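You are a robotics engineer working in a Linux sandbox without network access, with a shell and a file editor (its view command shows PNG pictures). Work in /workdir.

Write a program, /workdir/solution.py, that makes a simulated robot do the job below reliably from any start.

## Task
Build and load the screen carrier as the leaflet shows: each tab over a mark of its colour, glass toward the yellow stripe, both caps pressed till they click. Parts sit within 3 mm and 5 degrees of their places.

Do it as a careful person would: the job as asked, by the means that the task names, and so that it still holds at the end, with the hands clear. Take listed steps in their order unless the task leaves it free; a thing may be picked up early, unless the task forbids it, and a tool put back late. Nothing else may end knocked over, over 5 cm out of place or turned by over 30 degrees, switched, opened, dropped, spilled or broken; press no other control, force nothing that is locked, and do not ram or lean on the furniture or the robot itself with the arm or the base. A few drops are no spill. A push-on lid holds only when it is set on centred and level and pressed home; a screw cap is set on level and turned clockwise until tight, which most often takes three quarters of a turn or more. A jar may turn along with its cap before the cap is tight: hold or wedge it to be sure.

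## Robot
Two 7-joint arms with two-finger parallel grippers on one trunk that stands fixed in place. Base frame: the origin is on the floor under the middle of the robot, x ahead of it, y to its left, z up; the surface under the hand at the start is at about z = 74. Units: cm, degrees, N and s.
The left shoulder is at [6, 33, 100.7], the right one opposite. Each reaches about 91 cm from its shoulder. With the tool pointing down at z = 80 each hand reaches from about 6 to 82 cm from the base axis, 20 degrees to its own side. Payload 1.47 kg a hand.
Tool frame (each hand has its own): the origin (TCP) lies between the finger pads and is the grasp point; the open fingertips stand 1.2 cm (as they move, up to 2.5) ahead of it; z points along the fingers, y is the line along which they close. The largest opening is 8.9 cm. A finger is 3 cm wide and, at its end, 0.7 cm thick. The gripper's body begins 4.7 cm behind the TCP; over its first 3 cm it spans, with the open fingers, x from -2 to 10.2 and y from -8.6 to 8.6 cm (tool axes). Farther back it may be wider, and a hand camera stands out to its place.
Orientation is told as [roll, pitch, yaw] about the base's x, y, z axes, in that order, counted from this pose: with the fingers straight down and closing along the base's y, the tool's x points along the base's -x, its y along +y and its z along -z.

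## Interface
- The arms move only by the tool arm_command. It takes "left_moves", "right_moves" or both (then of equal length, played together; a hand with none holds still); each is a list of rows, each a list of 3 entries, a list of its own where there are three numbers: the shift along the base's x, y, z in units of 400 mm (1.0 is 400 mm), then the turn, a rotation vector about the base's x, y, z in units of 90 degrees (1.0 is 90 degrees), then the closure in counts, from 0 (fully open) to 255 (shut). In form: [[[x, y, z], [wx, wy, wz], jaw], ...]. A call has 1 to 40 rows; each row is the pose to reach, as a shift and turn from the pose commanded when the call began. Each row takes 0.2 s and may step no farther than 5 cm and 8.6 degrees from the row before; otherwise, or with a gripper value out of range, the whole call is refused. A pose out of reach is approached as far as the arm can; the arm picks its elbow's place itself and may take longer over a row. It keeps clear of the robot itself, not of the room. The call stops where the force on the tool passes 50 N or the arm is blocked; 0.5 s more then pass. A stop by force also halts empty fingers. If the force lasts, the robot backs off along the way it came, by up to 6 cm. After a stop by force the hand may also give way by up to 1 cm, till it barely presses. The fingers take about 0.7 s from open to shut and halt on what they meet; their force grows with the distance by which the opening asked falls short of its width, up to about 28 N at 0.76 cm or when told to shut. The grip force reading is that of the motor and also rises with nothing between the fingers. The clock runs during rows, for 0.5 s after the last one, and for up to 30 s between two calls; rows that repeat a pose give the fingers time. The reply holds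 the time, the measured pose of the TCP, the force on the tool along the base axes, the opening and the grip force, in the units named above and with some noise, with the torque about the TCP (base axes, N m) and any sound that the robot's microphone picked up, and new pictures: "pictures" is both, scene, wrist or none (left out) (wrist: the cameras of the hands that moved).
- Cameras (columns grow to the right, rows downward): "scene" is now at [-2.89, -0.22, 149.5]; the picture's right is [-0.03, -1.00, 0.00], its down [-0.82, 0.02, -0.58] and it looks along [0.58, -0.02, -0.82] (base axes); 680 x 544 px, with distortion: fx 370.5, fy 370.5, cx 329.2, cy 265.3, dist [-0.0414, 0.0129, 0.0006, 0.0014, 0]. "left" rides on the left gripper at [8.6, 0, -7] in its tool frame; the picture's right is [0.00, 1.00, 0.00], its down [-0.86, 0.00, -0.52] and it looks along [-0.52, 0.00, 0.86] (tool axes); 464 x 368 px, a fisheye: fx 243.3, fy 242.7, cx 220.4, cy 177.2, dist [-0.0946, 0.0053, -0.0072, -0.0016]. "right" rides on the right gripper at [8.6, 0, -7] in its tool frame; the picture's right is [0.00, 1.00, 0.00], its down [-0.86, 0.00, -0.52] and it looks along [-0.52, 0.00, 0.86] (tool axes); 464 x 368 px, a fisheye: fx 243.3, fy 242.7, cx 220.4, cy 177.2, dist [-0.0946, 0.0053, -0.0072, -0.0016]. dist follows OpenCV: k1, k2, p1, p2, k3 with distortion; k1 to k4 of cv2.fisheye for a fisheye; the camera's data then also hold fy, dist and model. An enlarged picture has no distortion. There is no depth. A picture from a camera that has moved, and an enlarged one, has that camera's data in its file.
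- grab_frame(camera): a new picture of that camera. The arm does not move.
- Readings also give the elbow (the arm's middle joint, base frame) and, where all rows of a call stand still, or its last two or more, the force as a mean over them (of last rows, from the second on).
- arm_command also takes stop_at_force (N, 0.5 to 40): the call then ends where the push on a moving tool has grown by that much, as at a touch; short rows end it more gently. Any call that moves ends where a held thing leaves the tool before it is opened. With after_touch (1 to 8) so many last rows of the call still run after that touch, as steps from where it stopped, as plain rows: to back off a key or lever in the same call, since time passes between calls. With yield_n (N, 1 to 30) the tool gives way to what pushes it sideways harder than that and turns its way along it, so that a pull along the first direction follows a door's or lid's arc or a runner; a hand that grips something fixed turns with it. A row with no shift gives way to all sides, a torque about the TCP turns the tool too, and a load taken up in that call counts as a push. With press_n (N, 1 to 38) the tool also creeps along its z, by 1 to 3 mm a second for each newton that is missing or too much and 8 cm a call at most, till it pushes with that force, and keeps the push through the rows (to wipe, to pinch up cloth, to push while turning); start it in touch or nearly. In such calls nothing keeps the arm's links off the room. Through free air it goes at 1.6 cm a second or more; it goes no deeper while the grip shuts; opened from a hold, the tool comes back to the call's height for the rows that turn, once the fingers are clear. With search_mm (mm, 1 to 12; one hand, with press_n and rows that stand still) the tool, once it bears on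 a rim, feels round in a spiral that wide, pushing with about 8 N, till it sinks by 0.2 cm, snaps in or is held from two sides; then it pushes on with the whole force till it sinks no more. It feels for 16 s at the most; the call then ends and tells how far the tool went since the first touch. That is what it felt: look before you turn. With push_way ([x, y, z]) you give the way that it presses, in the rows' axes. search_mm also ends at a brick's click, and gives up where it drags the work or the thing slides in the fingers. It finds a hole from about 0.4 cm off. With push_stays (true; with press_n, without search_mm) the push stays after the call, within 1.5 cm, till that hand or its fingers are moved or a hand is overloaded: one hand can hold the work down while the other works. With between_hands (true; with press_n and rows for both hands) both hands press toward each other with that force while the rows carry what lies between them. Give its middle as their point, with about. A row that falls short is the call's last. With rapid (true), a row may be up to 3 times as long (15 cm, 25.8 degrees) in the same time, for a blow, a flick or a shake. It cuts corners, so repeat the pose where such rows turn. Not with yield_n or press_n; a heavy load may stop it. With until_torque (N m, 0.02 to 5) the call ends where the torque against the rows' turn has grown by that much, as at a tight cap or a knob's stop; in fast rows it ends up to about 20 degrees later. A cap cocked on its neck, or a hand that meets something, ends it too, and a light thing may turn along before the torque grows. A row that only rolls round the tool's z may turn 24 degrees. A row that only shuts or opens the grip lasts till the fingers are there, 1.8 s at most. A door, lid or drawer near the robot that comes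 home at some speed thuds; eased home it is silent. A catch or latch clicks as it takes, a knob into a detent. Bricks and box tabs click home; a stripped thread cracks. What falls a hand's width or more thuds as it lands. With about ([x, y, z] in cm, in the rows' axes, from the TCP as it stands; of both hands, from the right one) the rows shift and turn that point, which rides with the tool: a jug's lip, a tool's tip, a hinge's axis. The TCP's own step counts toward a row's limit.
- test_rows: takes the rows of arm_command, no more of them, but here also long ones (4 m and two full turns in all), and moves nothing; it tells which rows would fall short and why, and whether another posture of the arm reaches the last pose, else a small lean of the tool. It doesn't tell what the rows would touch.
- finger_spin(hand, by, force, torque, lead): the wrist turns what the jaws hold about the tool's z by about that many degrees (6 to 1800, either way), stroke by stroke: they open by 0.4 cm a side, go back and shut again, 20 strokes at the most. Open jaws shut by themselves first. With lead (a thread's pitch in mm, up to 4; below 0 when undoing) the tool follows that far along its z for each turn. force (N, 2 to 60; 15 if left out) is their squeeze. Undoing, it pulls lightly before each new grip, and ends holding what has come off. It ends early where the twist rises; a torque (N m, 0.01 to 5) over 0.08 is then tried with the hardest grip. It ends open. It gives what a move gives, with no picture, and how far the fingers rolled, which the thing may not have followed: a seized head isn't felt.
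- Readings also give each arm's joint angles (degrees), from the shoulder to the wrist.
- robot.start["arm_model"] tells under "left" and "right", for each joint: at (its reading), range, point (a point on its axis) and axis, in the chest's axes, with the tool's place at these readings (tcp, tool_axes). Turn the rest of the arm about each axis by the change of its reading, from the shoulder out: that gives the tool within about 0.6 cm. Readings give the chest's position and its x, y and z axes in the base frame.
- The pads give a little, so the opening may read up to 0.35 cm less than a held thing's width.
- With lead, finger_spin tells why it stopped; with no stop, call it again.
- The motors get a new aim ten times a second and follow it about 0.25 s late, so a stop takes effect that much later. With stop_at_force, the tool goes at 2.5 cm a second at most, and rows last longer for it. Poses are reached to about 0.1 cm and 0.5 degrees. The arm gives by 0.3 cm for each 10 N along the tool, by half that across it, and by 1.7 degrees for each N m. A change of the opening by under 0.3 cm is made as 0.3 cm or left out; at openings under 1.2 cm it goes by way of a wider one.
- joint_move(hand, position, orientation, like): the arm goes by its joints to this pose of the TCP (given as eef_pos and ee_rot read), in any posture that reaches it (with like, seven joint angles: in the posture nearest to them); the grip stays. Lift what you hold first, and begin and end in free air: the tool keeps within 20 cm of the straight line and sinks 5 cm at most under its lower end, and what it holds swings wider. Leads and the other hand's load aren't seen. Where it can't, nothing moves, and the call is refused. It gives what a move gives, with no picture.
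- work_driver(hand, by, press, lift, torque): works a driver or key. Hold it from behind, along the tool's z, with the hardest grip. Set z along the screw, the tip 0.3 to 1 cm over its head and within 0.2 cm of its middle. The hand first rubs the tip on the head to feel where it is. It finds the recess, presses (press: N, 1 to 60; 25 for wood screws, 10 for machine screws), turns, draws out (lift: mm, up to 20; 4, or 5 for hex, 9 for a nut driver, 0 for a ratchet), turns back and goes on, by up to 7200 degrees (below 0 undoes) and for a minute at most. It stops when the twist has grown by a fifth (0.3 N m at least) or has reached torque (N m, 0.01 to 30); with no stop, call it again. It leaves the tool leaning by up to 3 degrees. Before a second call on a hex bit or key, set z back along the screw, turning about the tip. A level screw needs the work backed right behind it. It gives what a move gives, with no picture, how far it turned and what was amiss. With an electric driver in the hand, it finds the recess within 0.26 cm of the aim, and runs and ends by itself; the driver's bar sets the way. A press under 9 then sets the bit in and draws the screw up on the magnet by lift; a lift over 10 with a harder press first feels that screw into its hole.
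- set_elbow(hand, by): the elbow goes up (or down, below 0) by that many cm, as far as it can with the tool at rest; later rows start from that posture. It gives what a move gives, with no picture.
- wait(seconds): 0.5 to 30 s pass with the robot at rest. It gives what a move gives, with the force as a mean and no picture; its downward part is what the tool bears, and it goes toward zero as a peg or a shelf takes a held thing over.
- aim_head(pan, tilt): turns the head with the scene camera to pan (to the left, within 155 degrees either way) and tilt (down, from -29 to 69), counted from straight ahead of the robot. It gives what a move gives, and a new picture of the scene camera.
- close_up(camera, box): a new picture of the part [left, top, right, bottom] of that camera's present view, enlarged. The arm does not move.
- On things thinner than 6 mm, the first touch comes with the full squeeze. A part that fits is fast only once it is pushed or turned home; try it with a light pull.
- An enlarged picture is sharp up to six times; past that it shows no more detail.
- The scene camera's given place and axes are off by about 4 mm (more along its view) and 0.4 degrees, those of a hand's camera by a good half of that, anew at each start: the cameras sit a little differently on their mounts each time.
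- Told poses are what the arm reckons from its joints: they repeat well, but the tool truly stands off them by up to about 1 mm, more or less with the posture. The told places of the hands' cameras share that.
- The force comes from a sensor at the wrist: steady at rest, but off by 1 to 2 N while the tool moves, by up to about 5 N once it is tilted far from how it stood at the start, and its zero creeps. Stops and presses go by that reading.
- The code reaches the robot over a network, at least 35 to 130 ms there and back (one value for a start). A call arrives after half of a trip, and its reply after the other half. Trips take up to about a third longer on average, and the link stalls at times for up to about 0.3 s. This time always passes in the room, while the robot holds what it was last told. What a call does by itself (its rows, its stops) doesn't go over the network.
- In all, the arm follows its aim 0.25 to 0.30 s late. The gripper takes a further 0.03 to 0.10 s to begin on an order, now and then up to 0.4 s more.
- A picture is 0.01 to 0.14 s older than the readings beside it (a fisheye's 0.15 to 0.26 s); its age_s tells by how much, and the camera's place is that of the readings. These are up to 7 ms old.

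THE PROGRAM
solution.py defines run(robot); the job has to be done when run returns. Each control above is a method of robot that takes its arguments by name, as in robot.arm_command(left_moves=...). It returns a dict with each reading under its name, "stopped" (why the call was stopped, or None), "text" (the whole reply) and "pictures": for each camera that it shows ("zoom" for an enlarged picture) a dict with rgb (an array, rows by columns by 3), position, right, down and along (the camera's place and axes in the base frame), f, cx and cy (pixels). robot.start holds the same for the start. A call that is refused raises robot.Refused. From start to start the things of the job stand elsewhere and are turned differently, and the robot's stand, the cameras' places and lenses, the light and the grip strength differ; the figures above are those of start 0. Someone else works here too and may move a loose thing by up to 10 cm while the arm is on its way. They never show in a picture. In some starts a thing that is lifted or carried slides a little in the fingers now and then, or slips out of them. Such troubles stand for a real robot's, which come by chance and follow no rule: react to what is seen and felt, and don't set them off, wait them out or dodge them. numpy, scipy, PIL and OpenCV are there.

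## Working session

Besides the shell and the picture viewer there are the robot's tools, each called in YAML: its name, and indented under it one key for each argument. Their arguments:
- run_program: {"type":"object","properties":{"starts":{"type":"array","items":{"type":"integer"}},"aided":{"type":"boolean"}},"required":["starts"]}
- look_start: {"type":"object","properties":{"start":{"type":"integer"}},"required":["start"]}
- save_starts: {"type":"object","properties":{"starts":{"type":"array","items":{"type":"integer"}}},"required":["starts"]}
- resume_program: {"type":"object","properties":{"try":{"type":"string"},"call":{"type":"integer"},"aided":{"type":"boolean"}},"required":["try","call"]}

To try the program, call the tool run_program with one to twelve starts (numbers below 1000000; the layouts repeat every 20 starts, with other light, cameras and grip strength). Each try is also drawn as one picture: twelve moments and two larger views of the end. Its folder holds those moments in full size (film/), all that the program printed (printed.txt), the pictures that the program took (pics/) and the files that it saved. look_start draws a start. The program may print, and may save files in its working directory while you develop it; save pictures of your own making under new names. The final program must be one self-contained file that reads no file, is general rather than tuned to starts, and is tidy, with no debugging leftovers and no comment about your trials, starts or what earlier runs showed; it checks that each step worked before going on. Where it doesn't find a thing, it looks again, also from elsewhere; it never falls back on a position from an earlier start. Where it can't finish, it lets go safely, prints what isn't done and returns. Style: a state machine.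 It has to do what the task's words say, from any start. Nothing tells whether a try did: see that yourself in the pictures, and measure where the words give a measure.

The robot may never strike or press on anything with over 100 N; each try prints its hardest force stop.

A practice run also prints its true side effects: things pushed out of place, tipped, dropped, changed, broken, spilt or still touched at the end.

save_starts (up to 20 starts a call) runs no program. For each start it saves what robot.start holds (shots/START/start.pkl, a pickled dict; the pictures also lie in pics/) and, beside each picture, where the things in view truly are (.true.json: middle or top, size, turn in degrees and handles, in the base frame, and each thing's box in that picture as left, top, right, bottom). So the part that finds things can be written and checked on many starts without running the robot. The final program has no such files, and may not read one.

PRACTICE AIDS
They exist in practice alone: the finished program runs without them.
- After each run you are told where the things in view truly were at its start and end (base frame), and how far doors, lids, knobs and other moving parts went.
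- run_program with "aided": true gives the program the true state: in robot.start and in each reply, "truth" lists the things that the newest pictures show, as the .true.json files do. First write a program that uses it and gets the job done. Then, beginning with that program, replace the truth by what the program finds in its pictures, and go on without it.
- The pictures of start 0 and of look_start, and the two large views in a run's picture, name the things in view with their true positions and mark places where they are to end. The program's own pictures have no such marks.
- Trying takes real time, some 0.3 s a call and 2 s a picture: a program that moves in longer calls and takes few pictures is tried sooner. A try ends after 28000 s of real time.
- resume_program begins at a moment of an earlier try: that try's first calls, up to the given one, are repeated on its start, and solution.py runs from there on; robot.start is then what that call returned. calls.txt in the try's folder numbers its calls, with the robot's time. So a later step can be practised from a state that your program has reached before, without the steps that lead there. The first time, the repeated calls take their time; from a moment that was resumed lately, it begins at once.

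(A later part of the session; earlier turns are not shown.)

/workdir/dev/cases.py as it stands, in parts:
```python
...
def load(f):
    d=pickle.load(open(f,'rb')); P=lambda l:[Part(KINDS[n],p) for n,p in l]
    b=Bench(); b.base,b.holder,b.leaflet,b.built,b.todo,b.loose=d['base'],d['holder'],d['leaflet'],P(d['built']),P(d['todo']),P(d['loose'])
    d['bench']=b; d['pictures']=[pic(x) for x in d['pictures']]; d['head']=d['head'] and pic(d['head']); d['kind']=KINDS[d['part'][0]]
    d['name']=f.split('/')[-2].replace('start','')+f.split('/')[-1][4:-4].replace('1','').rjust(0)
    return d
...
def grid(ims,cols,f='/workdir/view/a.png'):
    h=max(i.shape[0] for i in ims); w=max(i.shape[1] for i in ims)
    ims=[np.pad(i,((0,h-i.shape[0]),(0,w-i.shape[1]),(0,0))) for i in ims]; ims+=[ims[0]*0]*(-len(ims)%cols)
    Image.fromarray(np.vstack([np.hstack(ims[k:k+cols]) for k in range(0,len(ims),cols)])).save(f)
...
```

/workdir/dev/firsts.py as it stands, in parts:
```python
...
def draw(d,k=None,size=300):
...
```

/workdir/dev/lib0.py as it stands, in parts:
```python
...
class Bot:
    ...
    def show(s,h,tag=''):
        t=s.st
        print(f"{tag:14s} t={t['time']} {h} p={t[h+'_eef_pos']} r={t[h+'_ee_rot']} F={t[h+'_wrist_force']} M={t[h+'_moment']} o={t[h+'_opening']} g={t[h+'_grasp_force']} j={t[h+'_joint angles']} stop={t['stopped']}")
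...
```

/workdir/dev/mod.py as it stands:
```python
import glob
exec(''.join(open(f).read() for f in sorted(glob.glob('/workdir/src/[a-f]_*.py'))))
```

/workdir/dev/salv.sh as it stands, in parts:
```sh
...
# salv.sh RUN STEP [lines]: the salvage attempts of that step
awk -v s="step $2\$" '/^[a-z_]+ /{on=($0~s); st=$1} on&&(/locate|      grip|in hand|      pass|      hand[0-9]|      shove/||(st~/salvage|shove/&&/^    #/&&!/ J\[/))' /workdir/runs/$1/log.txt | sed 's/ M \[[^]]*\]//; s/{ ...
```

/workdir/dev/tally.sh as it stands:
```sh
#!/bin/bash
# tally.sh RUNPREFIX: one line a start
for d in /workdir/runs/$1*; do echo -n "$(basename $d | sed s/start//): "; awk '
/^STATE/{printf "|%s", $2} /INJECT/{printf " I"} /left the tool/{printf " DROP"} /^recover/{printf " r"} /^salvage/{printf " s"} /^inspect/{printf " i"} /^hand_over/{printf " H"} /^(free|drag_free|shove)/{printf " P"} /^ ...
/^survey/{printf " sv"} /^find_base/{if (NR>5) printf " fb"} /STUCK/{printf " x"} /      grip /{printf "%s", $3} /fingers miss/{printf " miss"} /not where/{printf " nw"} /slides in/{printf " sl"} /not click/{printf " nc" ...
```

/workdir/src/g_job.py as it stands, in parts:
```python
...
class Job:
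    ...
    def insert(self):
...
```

```bash
cd /workdir && cp -r src backup/src_ctx8 && cat src/b_vision.py
```

```text
# ---------------------------------------------------------------- pictures

HUES = {"red": (358, 9), "orange": (18, 10), "yellow": (49, 13), "green": (136, 30),
        "blue": (219, 14), "purple": (269, 20)}
CONTRASTS = {"red": (1, -0.6, -0.4), "orange": (1, 0, -0.9), "yellow": (0.5, 0.5, -0.7),
             "green": (-0.7, 1, -0.3), "blue": (-0.7, 0, 1), "purple": (0.3, -1, 0.8),
             "black": (-1, -1, -1), "white": (1, 1, 1), "plain": (1, 1, 1), "grey": (0, 0, 0), "any": (0, 0, 0)}


def ramp(values, low, high):
    return np.clip((values - low) / (high - low), 0.0, 1.0)


def lookup(image, pixels):
    """The image's values at these fractional pixels (an array of rows of pixels)."""
    pixels = pixels.astype(np.float32)
    return cv2.remap(image, pixels[..., 0], pixels[..., 1], cv2.INTER_LINEAR,
                     borderMode=cv2.BORDER_REPLICATE)


def pierce(eye, rays, pose, low, high):
    """How far from the eye each ray enters the box; infinite if it misses."""
    start, rays = carry(inverse(pose), eye), rays @ pose[:3, :3] + 1e-9
    near, far = (low - start) / rays, (high - start) / rays
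    enter, leave = np.minimum(near, far).max(-1), np.maximum(near, far).min(-1)
    return np.where((enter < leave) & (leave > 0), enter, np.inf)


class Picture:
    """A fisheye or undistorted picture, with the camera's pose and the boxes that block its view."""

    def __init__(self, data, correction=np.eye(4)):
        self.rgb = data["rgb"].astype(np.float32)
        self.focal = np.array([data["f"], data.get("fy", data["f"])])
        self.centre = np.array([data["cx"], data["cy"]])
        self.fisheye = data["dist"] if data.get("model") == "fisheye" else None
        told = np.eye(4)
        told[:3] = np.array([data[key] for key in ("right", "down", "along", "position")]).T
        self.pose = told @ correction
        self.blockers = []
        self.tints = {}

    def behind(self, boxes):
        """The same picture, with these further boxes known to block the view."""
        picture = copy.copy(self)
        picture.blockers = self.blockers + boxes
        return picture

    def project(self, points, pose=None):
        x, y, z = np.moveaxis(carry(inverse(self.pose if pose is None else pose), points), -1, 0)
        radius = np.sqrt(x * x + y * y) + 1e-9
        scale = 1 / np.maximum(z, 1e-3) if self.fisheye is None else self.bent(np.arctan2(radius, z)) / radius
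        return np.stack([x * scale * self.focal[0] + self.centre[0], y * scale * self.focal[1] + self.centre[1]], -1)

    def bent(self, angle):
        return angle * np.polyval([*self.fisheye[::-1], 1.0], angle * angle)

    def rays(self, pixels):
        flat = (pixels - self.centre) / self.focal
        radius, angles = np.linalg.norm(flat, axis=-1, keepdims=True), np.linspace(0.0, 1.1, 200)
        angle = np.arctan(radius) if self.fisheye is None else np.interp(radius, self.bent(angles), angles)
        return np.concatenate([unit(flat) * np.sin(angle), np.cos(angle)], axis=-1) @ self.pose[:3, :3].T

    def sees(self, points):
        eye, pixels = self.pose[:3, 3], self.project(points)
        rays, depth = unit(points - eye), np.linalg.norm(points - eye, axis=-1)
        seen = np.all((pixels > 3) & (pixels < np.array(self.rgb.shape[1::-1]) - 4), axis=-1)
        if self.fisheye is not None:
            seen &= rays @ self.pose[:3, 2] > np.cos(np.radians(54.0))
        for blocker in self.blockers:
            seen &= pierce(eye, rays, *blocker) > depth - 0.3
        return seen

    def tint(self, name):
        """For each pixel, from 0 to 1, how much it has of this colour."""
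        if name not in self.tints:
            smooth = cv2.GaussianBlur(self.rgb, (0, 0), 0.8)
            hue, saturation, value = cv2.split(cv2.cvtColor(smooth / 255, cv2.COLOR_RGB2HSV))
            if name in HUES:
                middle, width = HUES[name]
                tint = (ramp(np.abs(wrap(hue - middle)), 1.6 * width, width)
                        * ramp(saturation, 0.28, 0.42) * ramp(saturation * value, 0.04, 0.08))
            elif name == "plain":
                tint = ramp(sum(map(self.tint, ("table", *HUES))), 1.0, 0.0)
            elif name == "black":
                tint = self.tint("dim") * self.tint("plain")
            else:
                tint = self.neutral_tint(name, smooth + 1, (saturation < 0.35) & (value > 0.25))
            self.tints[name] = tint.astype(np.float32)
        return self.tints[name]

    @staticmethod
    def neutral_tint(name, rgb, pale):
        """Greys are told apart by how their brightness and blueness differ from the table's."""
        logs = np.log(rgb)
        bright = logs.mean(-1)
        blue = cv2.GaussianBlur(logs[..., 2] - logs[..., :2].mean(-1), (0, 0), 1.0)
        table = pale & (blue < np.percentile(blue[pale], 15) + 0.04)
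        blue = blue - np.median(blue[table])
        table = pale & (np.abs(blue) < 0.05)
        level = np.median(bright[table])
        table &= bright > level - 0.55
        nearby = cv2.GaussianBlur(np.float32(table), (0, 0), 25) + 1e-3
        bright = bright - level - cv2.GaussianBlur(np.float32(table * (bright - level)), (0, 0), 25) / nearby
        return {"table": ramp(np.abs(blue), 0.11, 0.06) * ramp(np.abs(bright + 0.1), 0.45, 0.3),
                "grey": ramp(np.abs(blue - 0.2), 0.13, 0.08) * ramp(np.abs(bright + 0.15), 0.55, 0.4),
                "white": ramp(bright, 0.07, 0.17),
                "dim": ramp(bright, -0.15, -0.4),
                "dark": ramp(bright, -0.4, -0.65)}[name]


def stitched(zooms):
    """One picture from enlarged parts of the same view."""
    focal = zooms[0]["f"]
    spans = [(-np.array([zoom["cx"], zoom["cy"]]) * focal / zoom["f"],
              np.array(zoom["rgb"].shape[1::-1]) * focal / zoom["f"]) for zoom in zooms]
    first = np.min([corner for corner, _ in spans], axis=0)
    width, height = (np.max([corner + size for corner, size in spans], axis=0) - first).astype(int)
    rgb = np.zeros((height, width, 3), np.uint8)
    for zoom, (corner, _) in zip(zooms, spans):
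        placement = np.c_[np.eye(2) * focal / zoom["f"], corner - first]
        cv2.warpAffine(zoom["rgb"], placement, (width, height), rgb, borderMode=cv2.BORDER_TRANSPARENT)
    return Picture({**zooms[0], "rgb": rgb, "cx": -first[0], "cy": -first[1]})


# ---------------------------------------------------------------- searching by colour

def patch(tint, weight, xs, ys, zs):
    """Points that should show this colour (weight over 0) or should not (under 0)."""
    points = np.array(list(itertools.product(*map(np.atleast_1d, (xs, ys, zs)))), float)
    return tint, weight / len(points), points


def search(picture, patches, centre, reach, headings, cell, count=1, apart=(2.0, 2.0), least=0.35):
    """The level poses near the centre at which the patches agree best with the picture.

    Returns up to count pairs of a score (1 is full agreement) and a pose, the best first.
    """
    margin = int(max(np.linalg.norm(points[:, :2], axis=1).max() for *_, points in patches) / cell) + 2
    nx, ny = (np.broadcast_to(reach, 2) / cell).astype(int)
    grid = np.stack(np.meshgrid(np.arange(-nx - margin, nx + margin + 1),
                                np.arange(-ny - margin, ny + margin + 1), [0], indexing="ij"), -1)
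    grid = grid[:, :, 0] * cell + centre
    layers = {}
    for height in {point[2] for *_, points in patches for point in points}:
        plane = grid + (0, 0, height)
        pixels, seen = picture.project(plane), picture.sees(plane)
        for tint in {tint for tint, _, points in patches if height in points[:, 2]}:
            layer = np.float32((2 * lookup(picture.tint(tint), pixels) - 1) * seen)
            layers[tint, height] = cv2.GaussianBlur(layer, (0, 0), 0.6)
    best = np.full((2 * nx + 1, 2 * ny + 1), -np.inf, np.float32)
    turns = np.zeros_like(best)
    for yaw in headings:
        score = np.zeros_like(best)
        for tint, weight, points in patches:
            total = np.zeros_like(best)
            cells = np.round(carry(frame(yaw=yaw), points)[:, :2] / cell).astype(int) + margin
            for (i, j), height in zip(cells, points[:, 2]):
                total += layers[tint, height][i:i + 2 * nx + 1, j:j + 2 * ny + 1]
            score += weight * total
        turns[score > best] = yaw
        best = np.maximum(best, score)
    best = best / sum(abs(weight) * len(points) for _, weight, points in patches)
    best += 0.05 * cv2.GaussianBlur(best, (0, 0), 2.0)
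    places, found = grid[margin:-margin, margin:-margin], []
    while len(found) < count and best.max() > least:
        peak = np.unravel_index(best.argmax(), best.shape)
        found.append((float(best[peak]), frame(*places[peak], turns[peak])))
        best[np.all(np.abs(carry(inverse(found[-1][1]), places)[..., :2]) < apart, axis=-1)] = -np.inf
    return found


def along_lines(picture, pose, length, width, turns):
    """The level pose, turned so that its x lies along the long lines that the picture shows round it."""
    grid = np.stack(np.meshgrid(np.arange(-length / 2, length / 2, 0.4),
                                np.arange(-width / 2, width / 2, 0.05), [0.0]), -1)[:, :, 0]

    def sharpness(turn):
        points = carry(pose @ frame(yaw=turn), grid)
        steps = np.diff(lookup(picture.rgb, picture.project(points)).sum(-1), axis=0)
        return np.sum(np.mean(steps * picture.sees(points)[1:], axis=1) ** 2)

    return pose @ frame(yaw=max(turns, key=sharpness))


# ---------------------------------------------------------------- fitting edges

def edge(start, end, contrast, wall=True, spacing=0.4, normal=(0, 0, 1)):
    """Samples of an edge that has its face on the left, seen against the face's normal.

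    Each row holds a point, the edge's direction, the way out of the face, the normal, the colour by
    which the face differs from what lies beyond, and whether a wall falls away from the edge.
    """
    start, end = np.array(start, float), np.array(end, float)
    count = max(2, int(np.linalg.norm(end - start) / spacing))
    along = unit(end - start)
    rest = [*along, *unit(np.cross(along, normal)), *normal, *unit(CONTRASTS[contrast]), wall]
    return np.array([[*(start + (end - start) * (k + 0.5) / count), *rest] for k in range(count)])


def outline(corners, contrast, **options):
    return np.vstack([edge(start, end, contrast, **options)
                      for start, end in zip(corners, [*corners[1:], corners[0]])])


def rectangle(x, y, z, length, width):
    return [(x + i * length / 2, y + j * width / 2, z) for i, j in ((-1, -1), (1, -1), (1, 1), (-1, 1))]


def circle(x, y, z, radius, sides=12):
    return [np.array([x, y, z]) + direction(360 * k / sides) * radius * 1.015 for k in range(sides)]


def moved_edges(edges, pose):
    vectors = edges[:, 3:12].reshape(-1, 3, 3) @ pose[:3, :3].T
    return np.c_[carry(pose, edges[:, :3]), vectors.reshape(-1, 9), edges[:, 12:]]


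@dataclass
class Matches:
    """Edge points of a model, and the lines in a picture on which they were found."""
    picture: Picture
    points: np.ndarray
    pixels: np.ndarray
    normals: np.ndarray
    expected: int

    def misses(self, pose, camera=None):
        return np.sum((self.picture.project(carry(pose, self.points), camera) - self.pixels)
                      * self.normals, axis=1)


def clean(edges, eye):
    """Which edge points have their face toward the eye, and no wall in sight to be taken for them."""
    sight = edges[:, :3] - eye
    return (dot(sight, edges[:, 9:12]) < 0) & (dot(sight, edges[:, 6:9]) * edges[:, 15] >= 0)


def match_edges(picture, edges, pose, reach):
    """Looks for each visible edge point within reach (cm) of where the pose puts it."""
    placed = moved_edges(edges, pose)
    usable = clean(placed, picture.pose[:3, 3]) & picture.sees(placed[:, :3])
    edges, placed = edges[usable], placed[usable]
    if not len(edges):
        return Matches(picture, np.zeros((0, 3)), np.zeros((0, 2)), np.zeros((0, 2)), 0)
    pixels = picture.project(placed[:, :3])
    tangents = unit(picture.project(placed[:, :3] + 0.01 * placed[:, 3:6]) - pixels)
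    normals = tangents[:, ::-1] * (1, -1)
    outward = picture.project(placed[:, :3] + 0.01 * placed[:, 6:9]) - pixels
    normals *= np.sign(np.sum(normals * outward, axis=1, keepdims=True))
    span = np.maximum(2.5, reach * picture.focal[0] / norm(placed[:, :3] - picture.pose[:3, 3]))[:, None]
    offsets = np.arange(-np.ceil(span.max()) - 2, np.ceil(span.max()) + 2.1, 0.5)
    lines = pixels[:, None] + offsets[:, None] * normals[:, None]
    profile = sum(lookup(picture.rgb, lines + k * tangents[:, None]) for k in (-1, 0, 1)) / 3
    slope = -2 * ndimage.gaussian_filter1d(profile, 1.5, axis=1, order=1)
    contrast = placed[:, None, 12:15]
    strength = np.where(contrast.any(axis=2), np.sum(slope * contrast, axis=2), np.linalg.norm(slope, axis=2))
    peaks = (strength == ndimage.maximum_filter1d(strength, 3, axis=1)) & (np.abs(offsets) <= span)
    merit = peaks * (strength > 2.5) * np.sqrt(np.abs(strength)) * np.exp(-(offsets / span) ** 2)
    rows = np.flatnonzero(merit.max(axis=1) > 0)
    at = merit[rows].argmax(axis=1)
    before, top, after = (strength[rows, at + k] for k in (-1, 0, 1))
    found = offsets[at] + 0.25 * (after - before) / np.maximum(2 * top - before - after, 1e-6)
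    return Matches(picture, edges[rows, :3], pixels[rows] + found[:, None] * normals[rows],
                   normals[rows], len(edges))


def adjust(misses, values, freedom, softness):
    """Robust least squares. freedom says how far each value may stray from zero."""
    freedom = np.array(freedom, float)
    free = np.flatnonzero(freedom)
    values = np.array(values, float)
    for _ in range(3):
        now = misses(values)
        slopes = np.array([(misses(values + 1e-3 * np.eye(len(values))[k]) - now) / 1e-3 for k in free]).T
        step = np.zeros(len(free))
        for _ in range(6):
            weighted = slopes.T / (1 + ((now + slopes @ step) / softness) ** 2) ** 2 / softness ** 2
            step = -np.linalg.solve(weighted @ slopes + np.diag(freedom[free] ** -2),
                                    weighted @ now + values[free] / freedom[free] ** 2)
        values[free] += step
    return values


@dataclass
class Fit:
    pose: np.ndarray
    support: float      # the share of the visible edge points that were found in their places
    visible: int
    matches: list


def fit(pictures, edges, guess, freedom, reach=0.4):
    """Moves the pose until the edges lie on those of the pictures.

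    freedom holds the leeway for x, y, z, yaw, pitch and roll in the thing's own frame.
    """
    def misses(values):
        return np.concatenate([each.misses(guess @ frame(*values)) for each in matches])

    values = np.zeros(6)
    for share in (1.0, 1.0, 0.5, 0.25, 0.1, 0.1):
        matches = [match_edges(picture, edges, guess @ frame(*values), reach * share) for picture in pictures]
        visible = sum(each.expected for each in matches)
        if len(misses(values)) < 8:
            return Fit(guess, 0.0, visible, matches)
        values = adjust(misses, values, freedom, max(0.8, 1.5 * np.percentile(np.abs(misses(values)), 75)))
    return Fit(guess @ frame(*values), np.sum(np.abs(misses(values)) < 1.0) / visible, visible, matches)


def hand_eye(views, guess):
    """The true pose of a level thing and the camera's correction, from its matches in several views.

    Returns None if the views do not agree.
    """
    def misses(values):
        return np.concatenate([view.misses(guess @ frame(*values[6:]), view.picture.pose @ frame(*values[:6]))
                               for view in views])

    values = np.zeros(12)
    for softness in (5.0, 0.8):
        values = adjust(misses, values, (0.3, 0.3, 0.3, 0.35, 0.35, 0.35, 0.5, 0.5, 0, 3.0, 0, 0), softness)
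    if np.percentile(np.abs(misses(values)), 80) > 1.0:
        return None
    return guess @ frame(*values[6:]), frame(*values[:6])
```

```bash
cd /workdir && ls runs | tail -30; ls runs/031_start60 runs/031_start66 | head -60; bash dev/tally.sh 031; cat dev/firsts.py; ls dev
```

```text
023_start45
023_start46
023_start48
023_start49
023_start51
023_start59
024_start59
025_start59
026_start59
027_start59
028_start40
028_start42
028_start48
028_start49
028_start51
029_start48
030_start40
030_start41
030_start46
030_start48
030_start49
030_start51
031_start60
031_start61
031_start62
031_start63
031_start64
031_start65
031_start66
031_start67
runs/031_start60:
calls.txt
case1.pkl
case2.pkl
case3.pkl
case4.pkl
case5.pkl
case6.pkl
case7.pkl
case8.pkl
case9.pkl
film
film.png
fits.pkl
hand1.pkl
hand2.pkl
hand3.pkl
hand4.pkl
hand5.pkl
hand6.pkl
log.txt
pics
printed.txt
solution.py
state0.pkl
state1.pkl
state2.pkl
state3.pkl
state4.pkl
state5.pkl
state6.pkl
state7.pkl
state8.pkl

runs/031_start66:
calls.txt
case1.pkl
case2.pkl
case3.pkl
case4.pkl
case5.pkl
case6.pkl
case7.pkl
film
film.png
fits.pkl
log.txt
pics
printed.txt
solution.py
state0.pkl
state1.pkl
state2.pkl
state3.pkl
state4.pkl
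state5.pkl
state6.pkl
031_60: |4 I r sc0.0 i|5 I r sc0.0 i x x x i|7 x|8 I r sc21.6 r sc21.9 r sc21.7 r sc27.3 r sc28.1 r sc29.3 r GIVE UP the green screen cannot be taken up again
031_61: |4 I r sc9.2 i H i|5 x|8 I r sc8.1 i H i|10 I r sc7.6 r sc7.7 r sc7.7 r sc7.9 r sc8.4 r sc7.6 r GIVE UP the green screen cannot be taken up again
031_62: |1 DROP r sc0.0 i|4 I r sc0.0 i x x|7 I r sc6.3 r sc6.8 r sc9.1 r sc8.3 r sc9.9 r sc11.2 r GIVE UP the purple screen cannot be taken up again
031_63: |4 I r sc3.6 i x x x i x x x x i x x x x i x x GIVE UP the red screen does not go in
031_64: |5 x x|6 I r sc7.6 r sc75.0 r sc75.8 r sc82.4 r sc93.5 r sc95.0 r GIVE UP the purple screen cannot be taken up again
031_65: |5 I r sc0.0 i|6 I r sc9.7 i H i|9 I r sc2.8 i|11
031_66: |6 I r sc40.0 r sc50.9 r sc60.2 r sc59.3 r sc62.0 r sc68.2 r GIVE UP the purple screen cannot be taken up again
031_67: |5 I r sc8.2 r sc8.2 r sc9.5 r sc8.3 r sc8.4 i H i H i|6 I r sc6.9 i H i x x x i x x|7 x|9 I r sc10.2 DROP r sc7.6 i H i|11
# firsts.py RUNS: for each drop, the best picture of its first locate, with the found pose drawn in
import sys,glob,pickle,re; sys.path.insert(0,'/workdir/dev')
from cases import *
def draw(d,k=None,size=300):
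    pose=d['found']; pics=d['pictures']
    c=carry(pose,[(0,0,-d['kind'].size[2]/2)])
    if k is None:
        b=d['bench']; b.rack=d.get('rack'); obs=boxes_of(b.surroundings(None))
        k=int(np.argmax([p.behind(obs).sees(carry(pose,d['kind'].skin[::7,:3])).sum()*(0.3+abs(unit(p.pose[:3,3]-c[0])@pose[:3,1])) for p in pics]))
    p=pics[k]; im=p.rgb.astype(np.uint8).copy(); im=cv2.resize(im,None,fx=2,fy=2,interpolation=cv2.INTER_CUBIC)
    for x,y in p.project(carry(pose,d['kind'].contour[::3,:3])): cv2.circle(im,(int(2*x+.5),int(2*y+.5)),0,(0,255,255),-1)
    x,y=np.clip((2*p.project(c)[0]).astype(int),200,np.array(im.shape[1::-1])-200)
    return cv2.resize(im[y-200:y+200,x-200:x+200],(size,size),interpolation=cv2.INTER_AREA)
if __name__=='__main__':
    ims=[]
    for r in sorted(x for p in sys.argv[1].split(',') for x in glob.glob(f'/workdir/runs/{p}*')):
        new=False
        for l in open(r+'/log.txt'):
            if 'INJECT' in l or 'left the tool' in l: new=True
            m=re.search(r'locate (case\d+) sup',l)
            if m and new:
                new=False; d=load(f'{r}/{m[1]}.pkl'); im=draw(d)
                cv2.putText(im,r.split('start')[1]+m[1][3:]+' s%d'%len(d['built']),(4,16),0,.55,(255,0,255),2); ims.append(im)
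    grid(ims,int(sys.argv[2]) if len(sys.argv)>2 else 5)
brief.sh
cases.py
e1.py
e2.py
e3.py
e4.py
e5.py
e6.py
e7.py
e8.py
ed.py
exp.py
exp2.py
exp3.py
firsts.py
held.py
ins.py
lib0.py
lib1.py
mod.py
montage.py
ov.py
pic.py
reach.py
rect.py
resume.sh
salv.sh
sheet.py
summ.py
surv.py
t_cal.py
t_cal2.py
t_cal3.py
t_cap.py
t_clash.py
t_col.py
t_crowd.py
t_fall.py
t_gain.py
t_hold.py
t_hook.py
t_lines.py
t_one.py
t_plan.py
t_plan2.py
t_plan3.py
t_post.py
t_rect.py
t_salv.py
t_scr.py
t_search.py
t_z.py
tail.py
tally.sh
```

```bash
cd /workdir && export OMP_NUM_THREADS=1 OPENBLAS_NUM_THREADS=1 && sed -i "s/    d\['bench'\]=b;/    b.rack=d.get('rack'); d['bench']=b;/" dev/cases.py && cat > dev/show.py <<'E'
# show.py run:case ... : two views of each case
import sys; sys.path.insert(0,'/workdir/dev')
from firsts import *
ims=[]
for a in sys.argv[1:]:
    r,c=a.split(':'); d=load(f'/workdir/runs/{r}/case{c}.pkl')
    for k in (None,len(d['pictures'])-2):
        im=draw(d,k,330); cv2.putText(im,a.replace('start',''),(4,16),0,.55,(255,0,255),2); ims.append(im)
grid(ims,4)
E
for r in 031_start60 031_start66 031_start64 031_start62 028_start48 022_start5; do echo $r; grep -n "locate case\|^STATE" runs/$r/log.txt | cut -c1-130 | tail -9 | grep -v STATE | head -4; done
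```

```text
031_start60
483:      locate case3 sup 0.73 of 440 at [52.4 -14.5 80.4 -176.9 -0.2 28.1] truth [-0.10 0.06 0.17] tilt 29 own 28
501:      locate case4 sup 0.66 of 507 at [52.5 -14.6 80.5 -177.1 0.2 27.8] truth [-0.06 -0.02 0.12] tilt 29 own 28
520:      locate case5 sup 0.69 of 454 at [52.4 -14.6 80.5 -177.2 -0.0 27.6] truth [-0.10 0.00 0.15] tilt 29 own 28
538:      locate case6 sup 0.71 of 462 at [52.4 -14.5 80.5 -177.1 0.3 28.0] truth [-0.13 -0.02 0.11] tilt 29 own 28
031_start66
281:      locate case1 sup 0.84 of 390 at [56.0 -17.9 77.2 -178.4 -0.5 64.5] truth [-0.09 0.02 0.10] tilt 65 own 65
300:      locate case2 sup 0.79 of 413 at [55.9 -17.9 77.2 -178.4 -0.0 64.5] truth [-0.10 0.01 0.06] tilt 65 own 64
320:      locate case3 sup 0.80 of 410 at [55.9 -17.9 77.2 -178.4 -0.1 64.5] truth [-0.10 0.05 0.08] tilt 65 own 64
339:      locate case4 sup 0.79 of 410 at [55.9 -17.9 77.2 -178.4 -0.1 64.6] truth [-0.11 0.03 0.06] tilt 65 own 65
031_start64
302:      locate case1 sup 0.72 of 530 at [64.1 -18.6 79.8 63.5 -26.2 97.0] truth [-0.02 -0.03 -0.28] tilt 96 own 96
320:      locate case2 sup 0.81 of 517 at [62.2 -23.0 76.1 13.4 1.4 75.4] truth [-0.18 0.07 -0.16] tilt 77 own 75
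340:      locate case3 sup 0.85 of 518 at [62.2 -23.0 76.1 13.2 1.5 75.4] truth [-0.18 0.09 -0.15] tilt 77 own 75
359:      locate case4 sup 0.84 of 519 at [62.2 -23.0 76.1 13.1 1.5 75.5] truth [-0.17 0.10 -0.22] tilt 77 own 76
031_start62
404:      locate case3 sup 0.79 of 458 at [54.4 -13.2 81.3 -90.2 1.3 46.2] truth [0.10 0.12 -0.08] tilt 47 own 46
421:      locate case4 sup 0.80 of 467 at [54.4 -13.2 81.2 -90.4 1.0 46.6] truth [0.08 0.14 -0.02] tilt 47 own 47
440:      locate case5 sup 0.83 of 486 at [54.6 -13.4 81.2 -91.2 1.2 46.2] truth [0.07 0.14 0.01] tilt 47 own 46
458:      locate case6 sup 0.80 of 476 at [54.5 -13.4 81.2 -90.6 1.1 46.4] truth [0.06 0.18 -0.06] tilt 47 own 46
028_start48
603:      locate case1 sup 0.81 of 472 at [68.1 -23.0 76.3 97.0 0.8 88.3] truth [-0.18 0.10 0.12] tilt 90 own 88
618:      locate case2 sup 0.78 of 355 at [68.1 -23.0 76.4 97.3 0.9 88.1] truth [-0.15 0.01 0.13] tilt 90 own 88
632:      locate case3 sup 0.79 of 373 at [68.0 -23.0 76.5 97.2 0.9 86.6] truth [-0.15 0.02 0.19] tilt 90 own 87
646:      locate case4 sup 0.81 of 384 at [68.0 -23.0 76.5 97.1 0.7 86.2] truth [-0.13 -0.02 0.20] tilt 90 own 86
022_start5
66:      locate case1 sup 0.62 of 408 at [58.7 26.4 75.4 5.1 -0.1 -161.6] truth [-0.69 -0.08 -0.07] tilt 20 own 162
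84:      locate case2 sup 0.72 of 436 at [58.2 24.9 75.5 4.7 0.1 179.3] truth [0.03 0.03 0.00] tilt 0 own 179
184:      locate case3 sup 0.88 of 417 at [63.0 12.5 76.0 -10.2 3.1 -66.4] truth [0.05 0.31 -0.05] tilt 80 own 66
200:      locate case4 sup 0.88 of 457 at [63.0 12.1 75.7 -12.4 4.6 -77.1] truth [0.01 0.33 -0.05] tilt 90 own 77
```

```bash
cd /workdir && export OMP_NUM_THREADS=1 OPENBLAS_NUM_THREADS=1 && python dev/show.py 031_start60:3 031_start66:1 031_start64:2 031_start62:3 028_start48:1 022_start5:4
```

```text
(no output)
```

View /workdir/view/a.png

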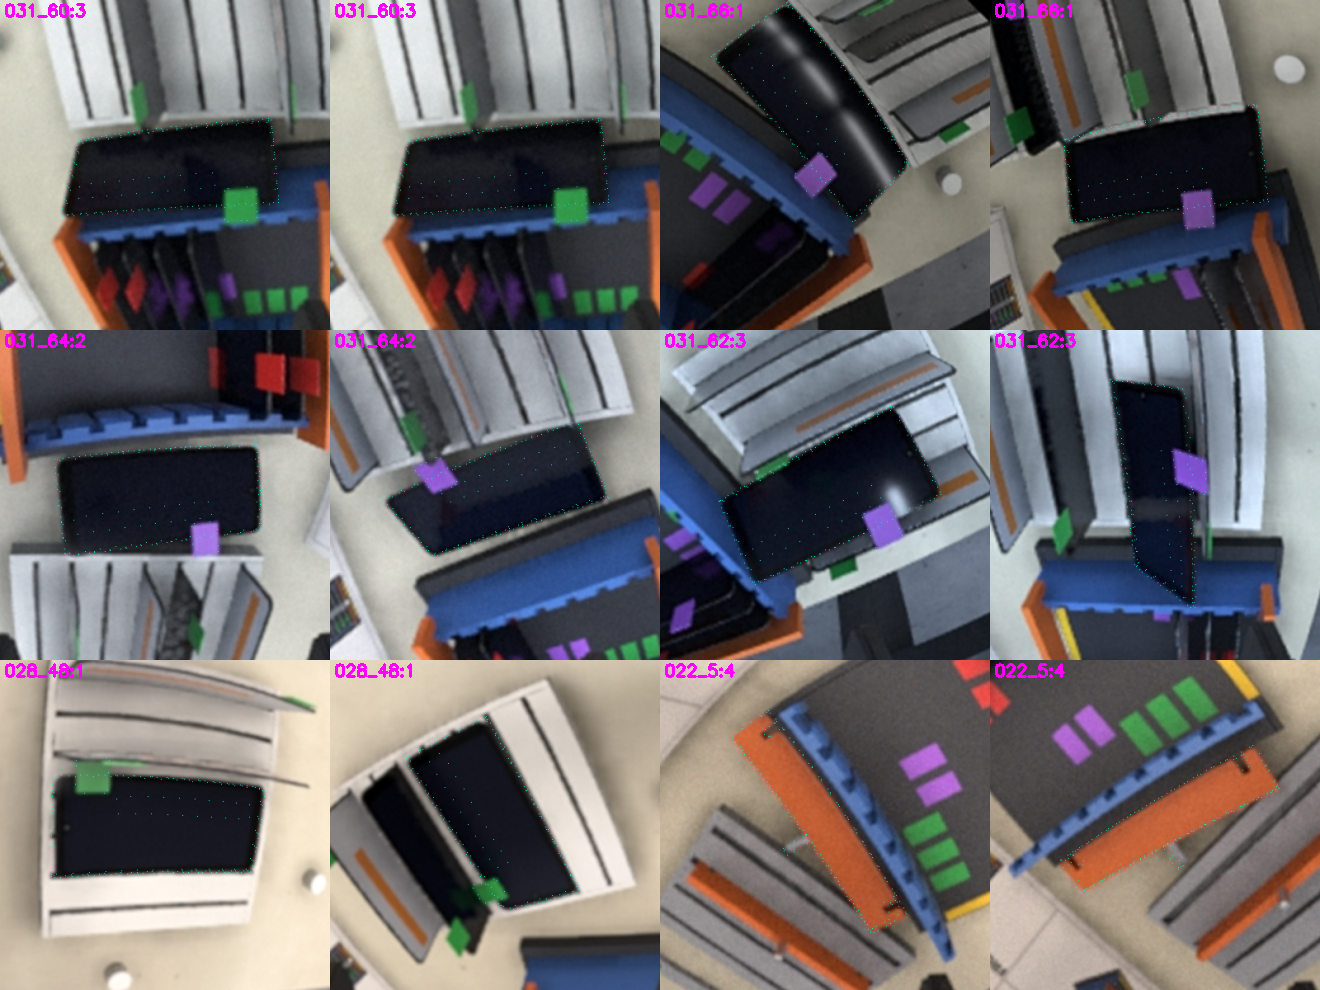

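```bash
cd /workdir && for x in "031_start60 5" "031_start62 4" "031_start67 6"; do set -- $x; echo "== $1 s$2"; awk -v s="step $2\$" '/^[a-z_]+ /{on=($0~s); st=$1} on&&(/in hand|held truth/&&st~/inspect|align/||(st=="insert"&&(/stop_at_force/||/short/)))' runs/$1/log.txt | sed 's/ M \[[^]]*\]//; s/{.stop_at_force.: \([0-9.]*\)}//; s/(\(left\|right\) hand)//; s/force changed.*/STOP/; s/ t[0-9]* / /; s/  */ /g' | cut -c1-130 | awk '!(/held truth/&&p~/held truth/){print} {p=$0}' | head -34; done
```

```text
== 031_start60 s5
 held truth: rel [0.18 -0.02 -0.02] yaw 0.1 tilt 1 own 0
 in hand [-0.0 -0.0 1.0 180.0 -0.4 0.0] truth [0.02 0.05 0.13] -0.1 -> align
 held truth: rel [0.07 0.03 0.07] yaw 0.1 tilt 0 own 0
 #183 r n25 [54.09 -4.21 88.92] [0.0 -3.6 -83.2] F [-0.3 -3.2 2.4] o 0.27 J[-8 32 49 99 -30 65 -46] row 8 : STOP
 short STUCK
 held truth: rel [-0.03 0.05 0.10] yaw 0.1 tilt 1 own 1
 #189 r n25 [54.10 -4.22 88.91] [0.0 -3.8 -83.1] F [-0.5 -3.3 1.6] o 0.27 J[-8 32 48 99 -29 65 -46] row 8 : STOP
 short STUCK
 held truth: rel [0.03 0.02 0.09] yaw -0.1 tilt 1 own 1
 #195 r n25 [53.98 -4.17 88.99] [-0.3 -4.4 -83.0] F [-0.2 -1.0 1.0] o 0.27 J[-7 31 48 98 -29 65 -46] row 8 : STOP
 short STUCK
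 held truth: rel [0.07 -0.01 0.06] yaw 0.0 tilt 0 own 0
 in hand [-0.0 -0.0 1.0 180.0 -0.4 0.0] truth [0.06 0.03 0.09] 0.0 -> align
 held truth: rel [0.06 -0.03 0.08] yaw 0.1 tilt 0 own 0
 #209 r n25 [54.26 -4.47 83.87] [-0.1 -0.3 -83.2] F [-0.3 -0.1 0.8] o 0.27 J[-16 40 56 102 -39 59 -41] row 25 : STOP
 short ok
== 031_start62 s4
 held truth: rel [-0.19 -0.00 -0.07] yaw 0.0 tilt 0 own 0
 in hand [0.1 0.0 0.9 -0.0 -0.7 -0.0] truth [0.02 -0.07 0.04] -0.1 -> align
 held truth: rel [0.02 0.05 0.03] yaw 0.3 tilt 0 own 0
 #163 r n24 [50.84 3.54 88.62] [0.0 -0.4 -89.3] F [0.1 0.1 0.1] o 0.28 J[4 32 44 96 -25 62 -36] row 11 : STOP
 short STUCK
 held truth: rel [0.05 0.03 0.02] yaw 0.3 tilt 0 own 0
 #169 r n24 [50.88 3.47 88.77] [0.2 0.2 -89.8] F [-0.3 0.4 1.8] o 0.28 J[4 32 43 96 -24 61 -36] row 10 : STOP
 short STUCK
 held truth: rel [0.03 0.05 0.00] yaw -0.4 tilt 0 own 0
 #175 r n24 [51.00 3.82 83.84] [0.0 -0.6 -89.5] F [-0.4 -0.6 1.0] o 0.28 J[7 36 40 98 -28 57 -34] row 24 : STOP
 short ok
== 031_start67 s6
 held truth: rel [-0.01 0.30 -0.16] yaw -1.1 tilt 89 own 90
 in hand [6.7 0.2 -3.7 1.0 0.0 -90.0] truth [-0.02 -0.09 -0.11] -0.7 -> hand_over
 held truth: rel [0.05 0.01 -0.18] yaw 0.4 tilt 1 own 0
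 in hand [-0.0 0.0 0.9 -0.0 0.9 -0.0] truth [-0.07 -0.03 0.04] 0.3 -> align
 held truth: rel [-0.06 -0.07 0.04] yaw 0.5 tilt 0 own 0
 #335 l n25 [60.04 11.65 88.89] [-0.2 5.2 178.1] F [0.0 -0.6 0.3] o 0.28 J[31 22 -10 102 2 51 19] row 9 : STOP
 short STUCK
 held truth: rel [-0.01 -0.07 0.05] yaw -0.1 tilt 1 own 1
 #341 l n25 [60.03 11.62 89.12] [-0.1 5.1 178.2] F [0.5 -0.5 0.2] o 0.28 J[31 22 -10 102 2 51 19] row 8 : STOP
 short STUCK
 held truth: rel [-0.07 -0.07 -0.01] yaw -0.1 tilt 1 own 1
 #347 l n25 [60.05 11.50 89.04] [0.2 4.9 178.4] F [1.0 -0.5 -0.1] o 0.28 J[30 22 -9 102 3 51 19] row 8 : STOP
 short STUCK
 held truth: rel [0.04 -0.03 -0.02] yaw -0.4 tilt 0 own 1
 in hand [-0.0 -0.0 1.0 -0.0 0.9 0.0] truth [-0.10 0.04 0.08] -0.4 -> align
 held truth: rel [-0.07 -0.06 0.05] yaw -0.2 tilt 1 own 0
 #359 l n25 [59.89 11.72 89.06] [0.3 5.4 178.5] F [-0.8 -0.6 0.0] o 0.28 J[22 21 -0 103 -2 50 22] row 9 : STOP
 short STUCK
 held truth: rel [-0.05 -0.01 0.06] yaw -0.4 tilt 2 own 1
 #365 l n25 [60.01 11.55 89.16] [0.5 5.1 178.6] F [0.6 -0.8 0.3] o 0.28 J[22 22 -0 102 -2 51 22] row 8 : STOP
 short STUCK
 held truth: rel [0.01 -0.09 0.07] yaw -0.1 tilt 1 own 1
 #371 l n25 [60.35 11.56 83.92] [0.1 0.9 177.8] F [0.4 -0.7 0.7] o 0.28 J[21 29 0 100 -0 51 20] row 25 : STOP
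 short ok
```

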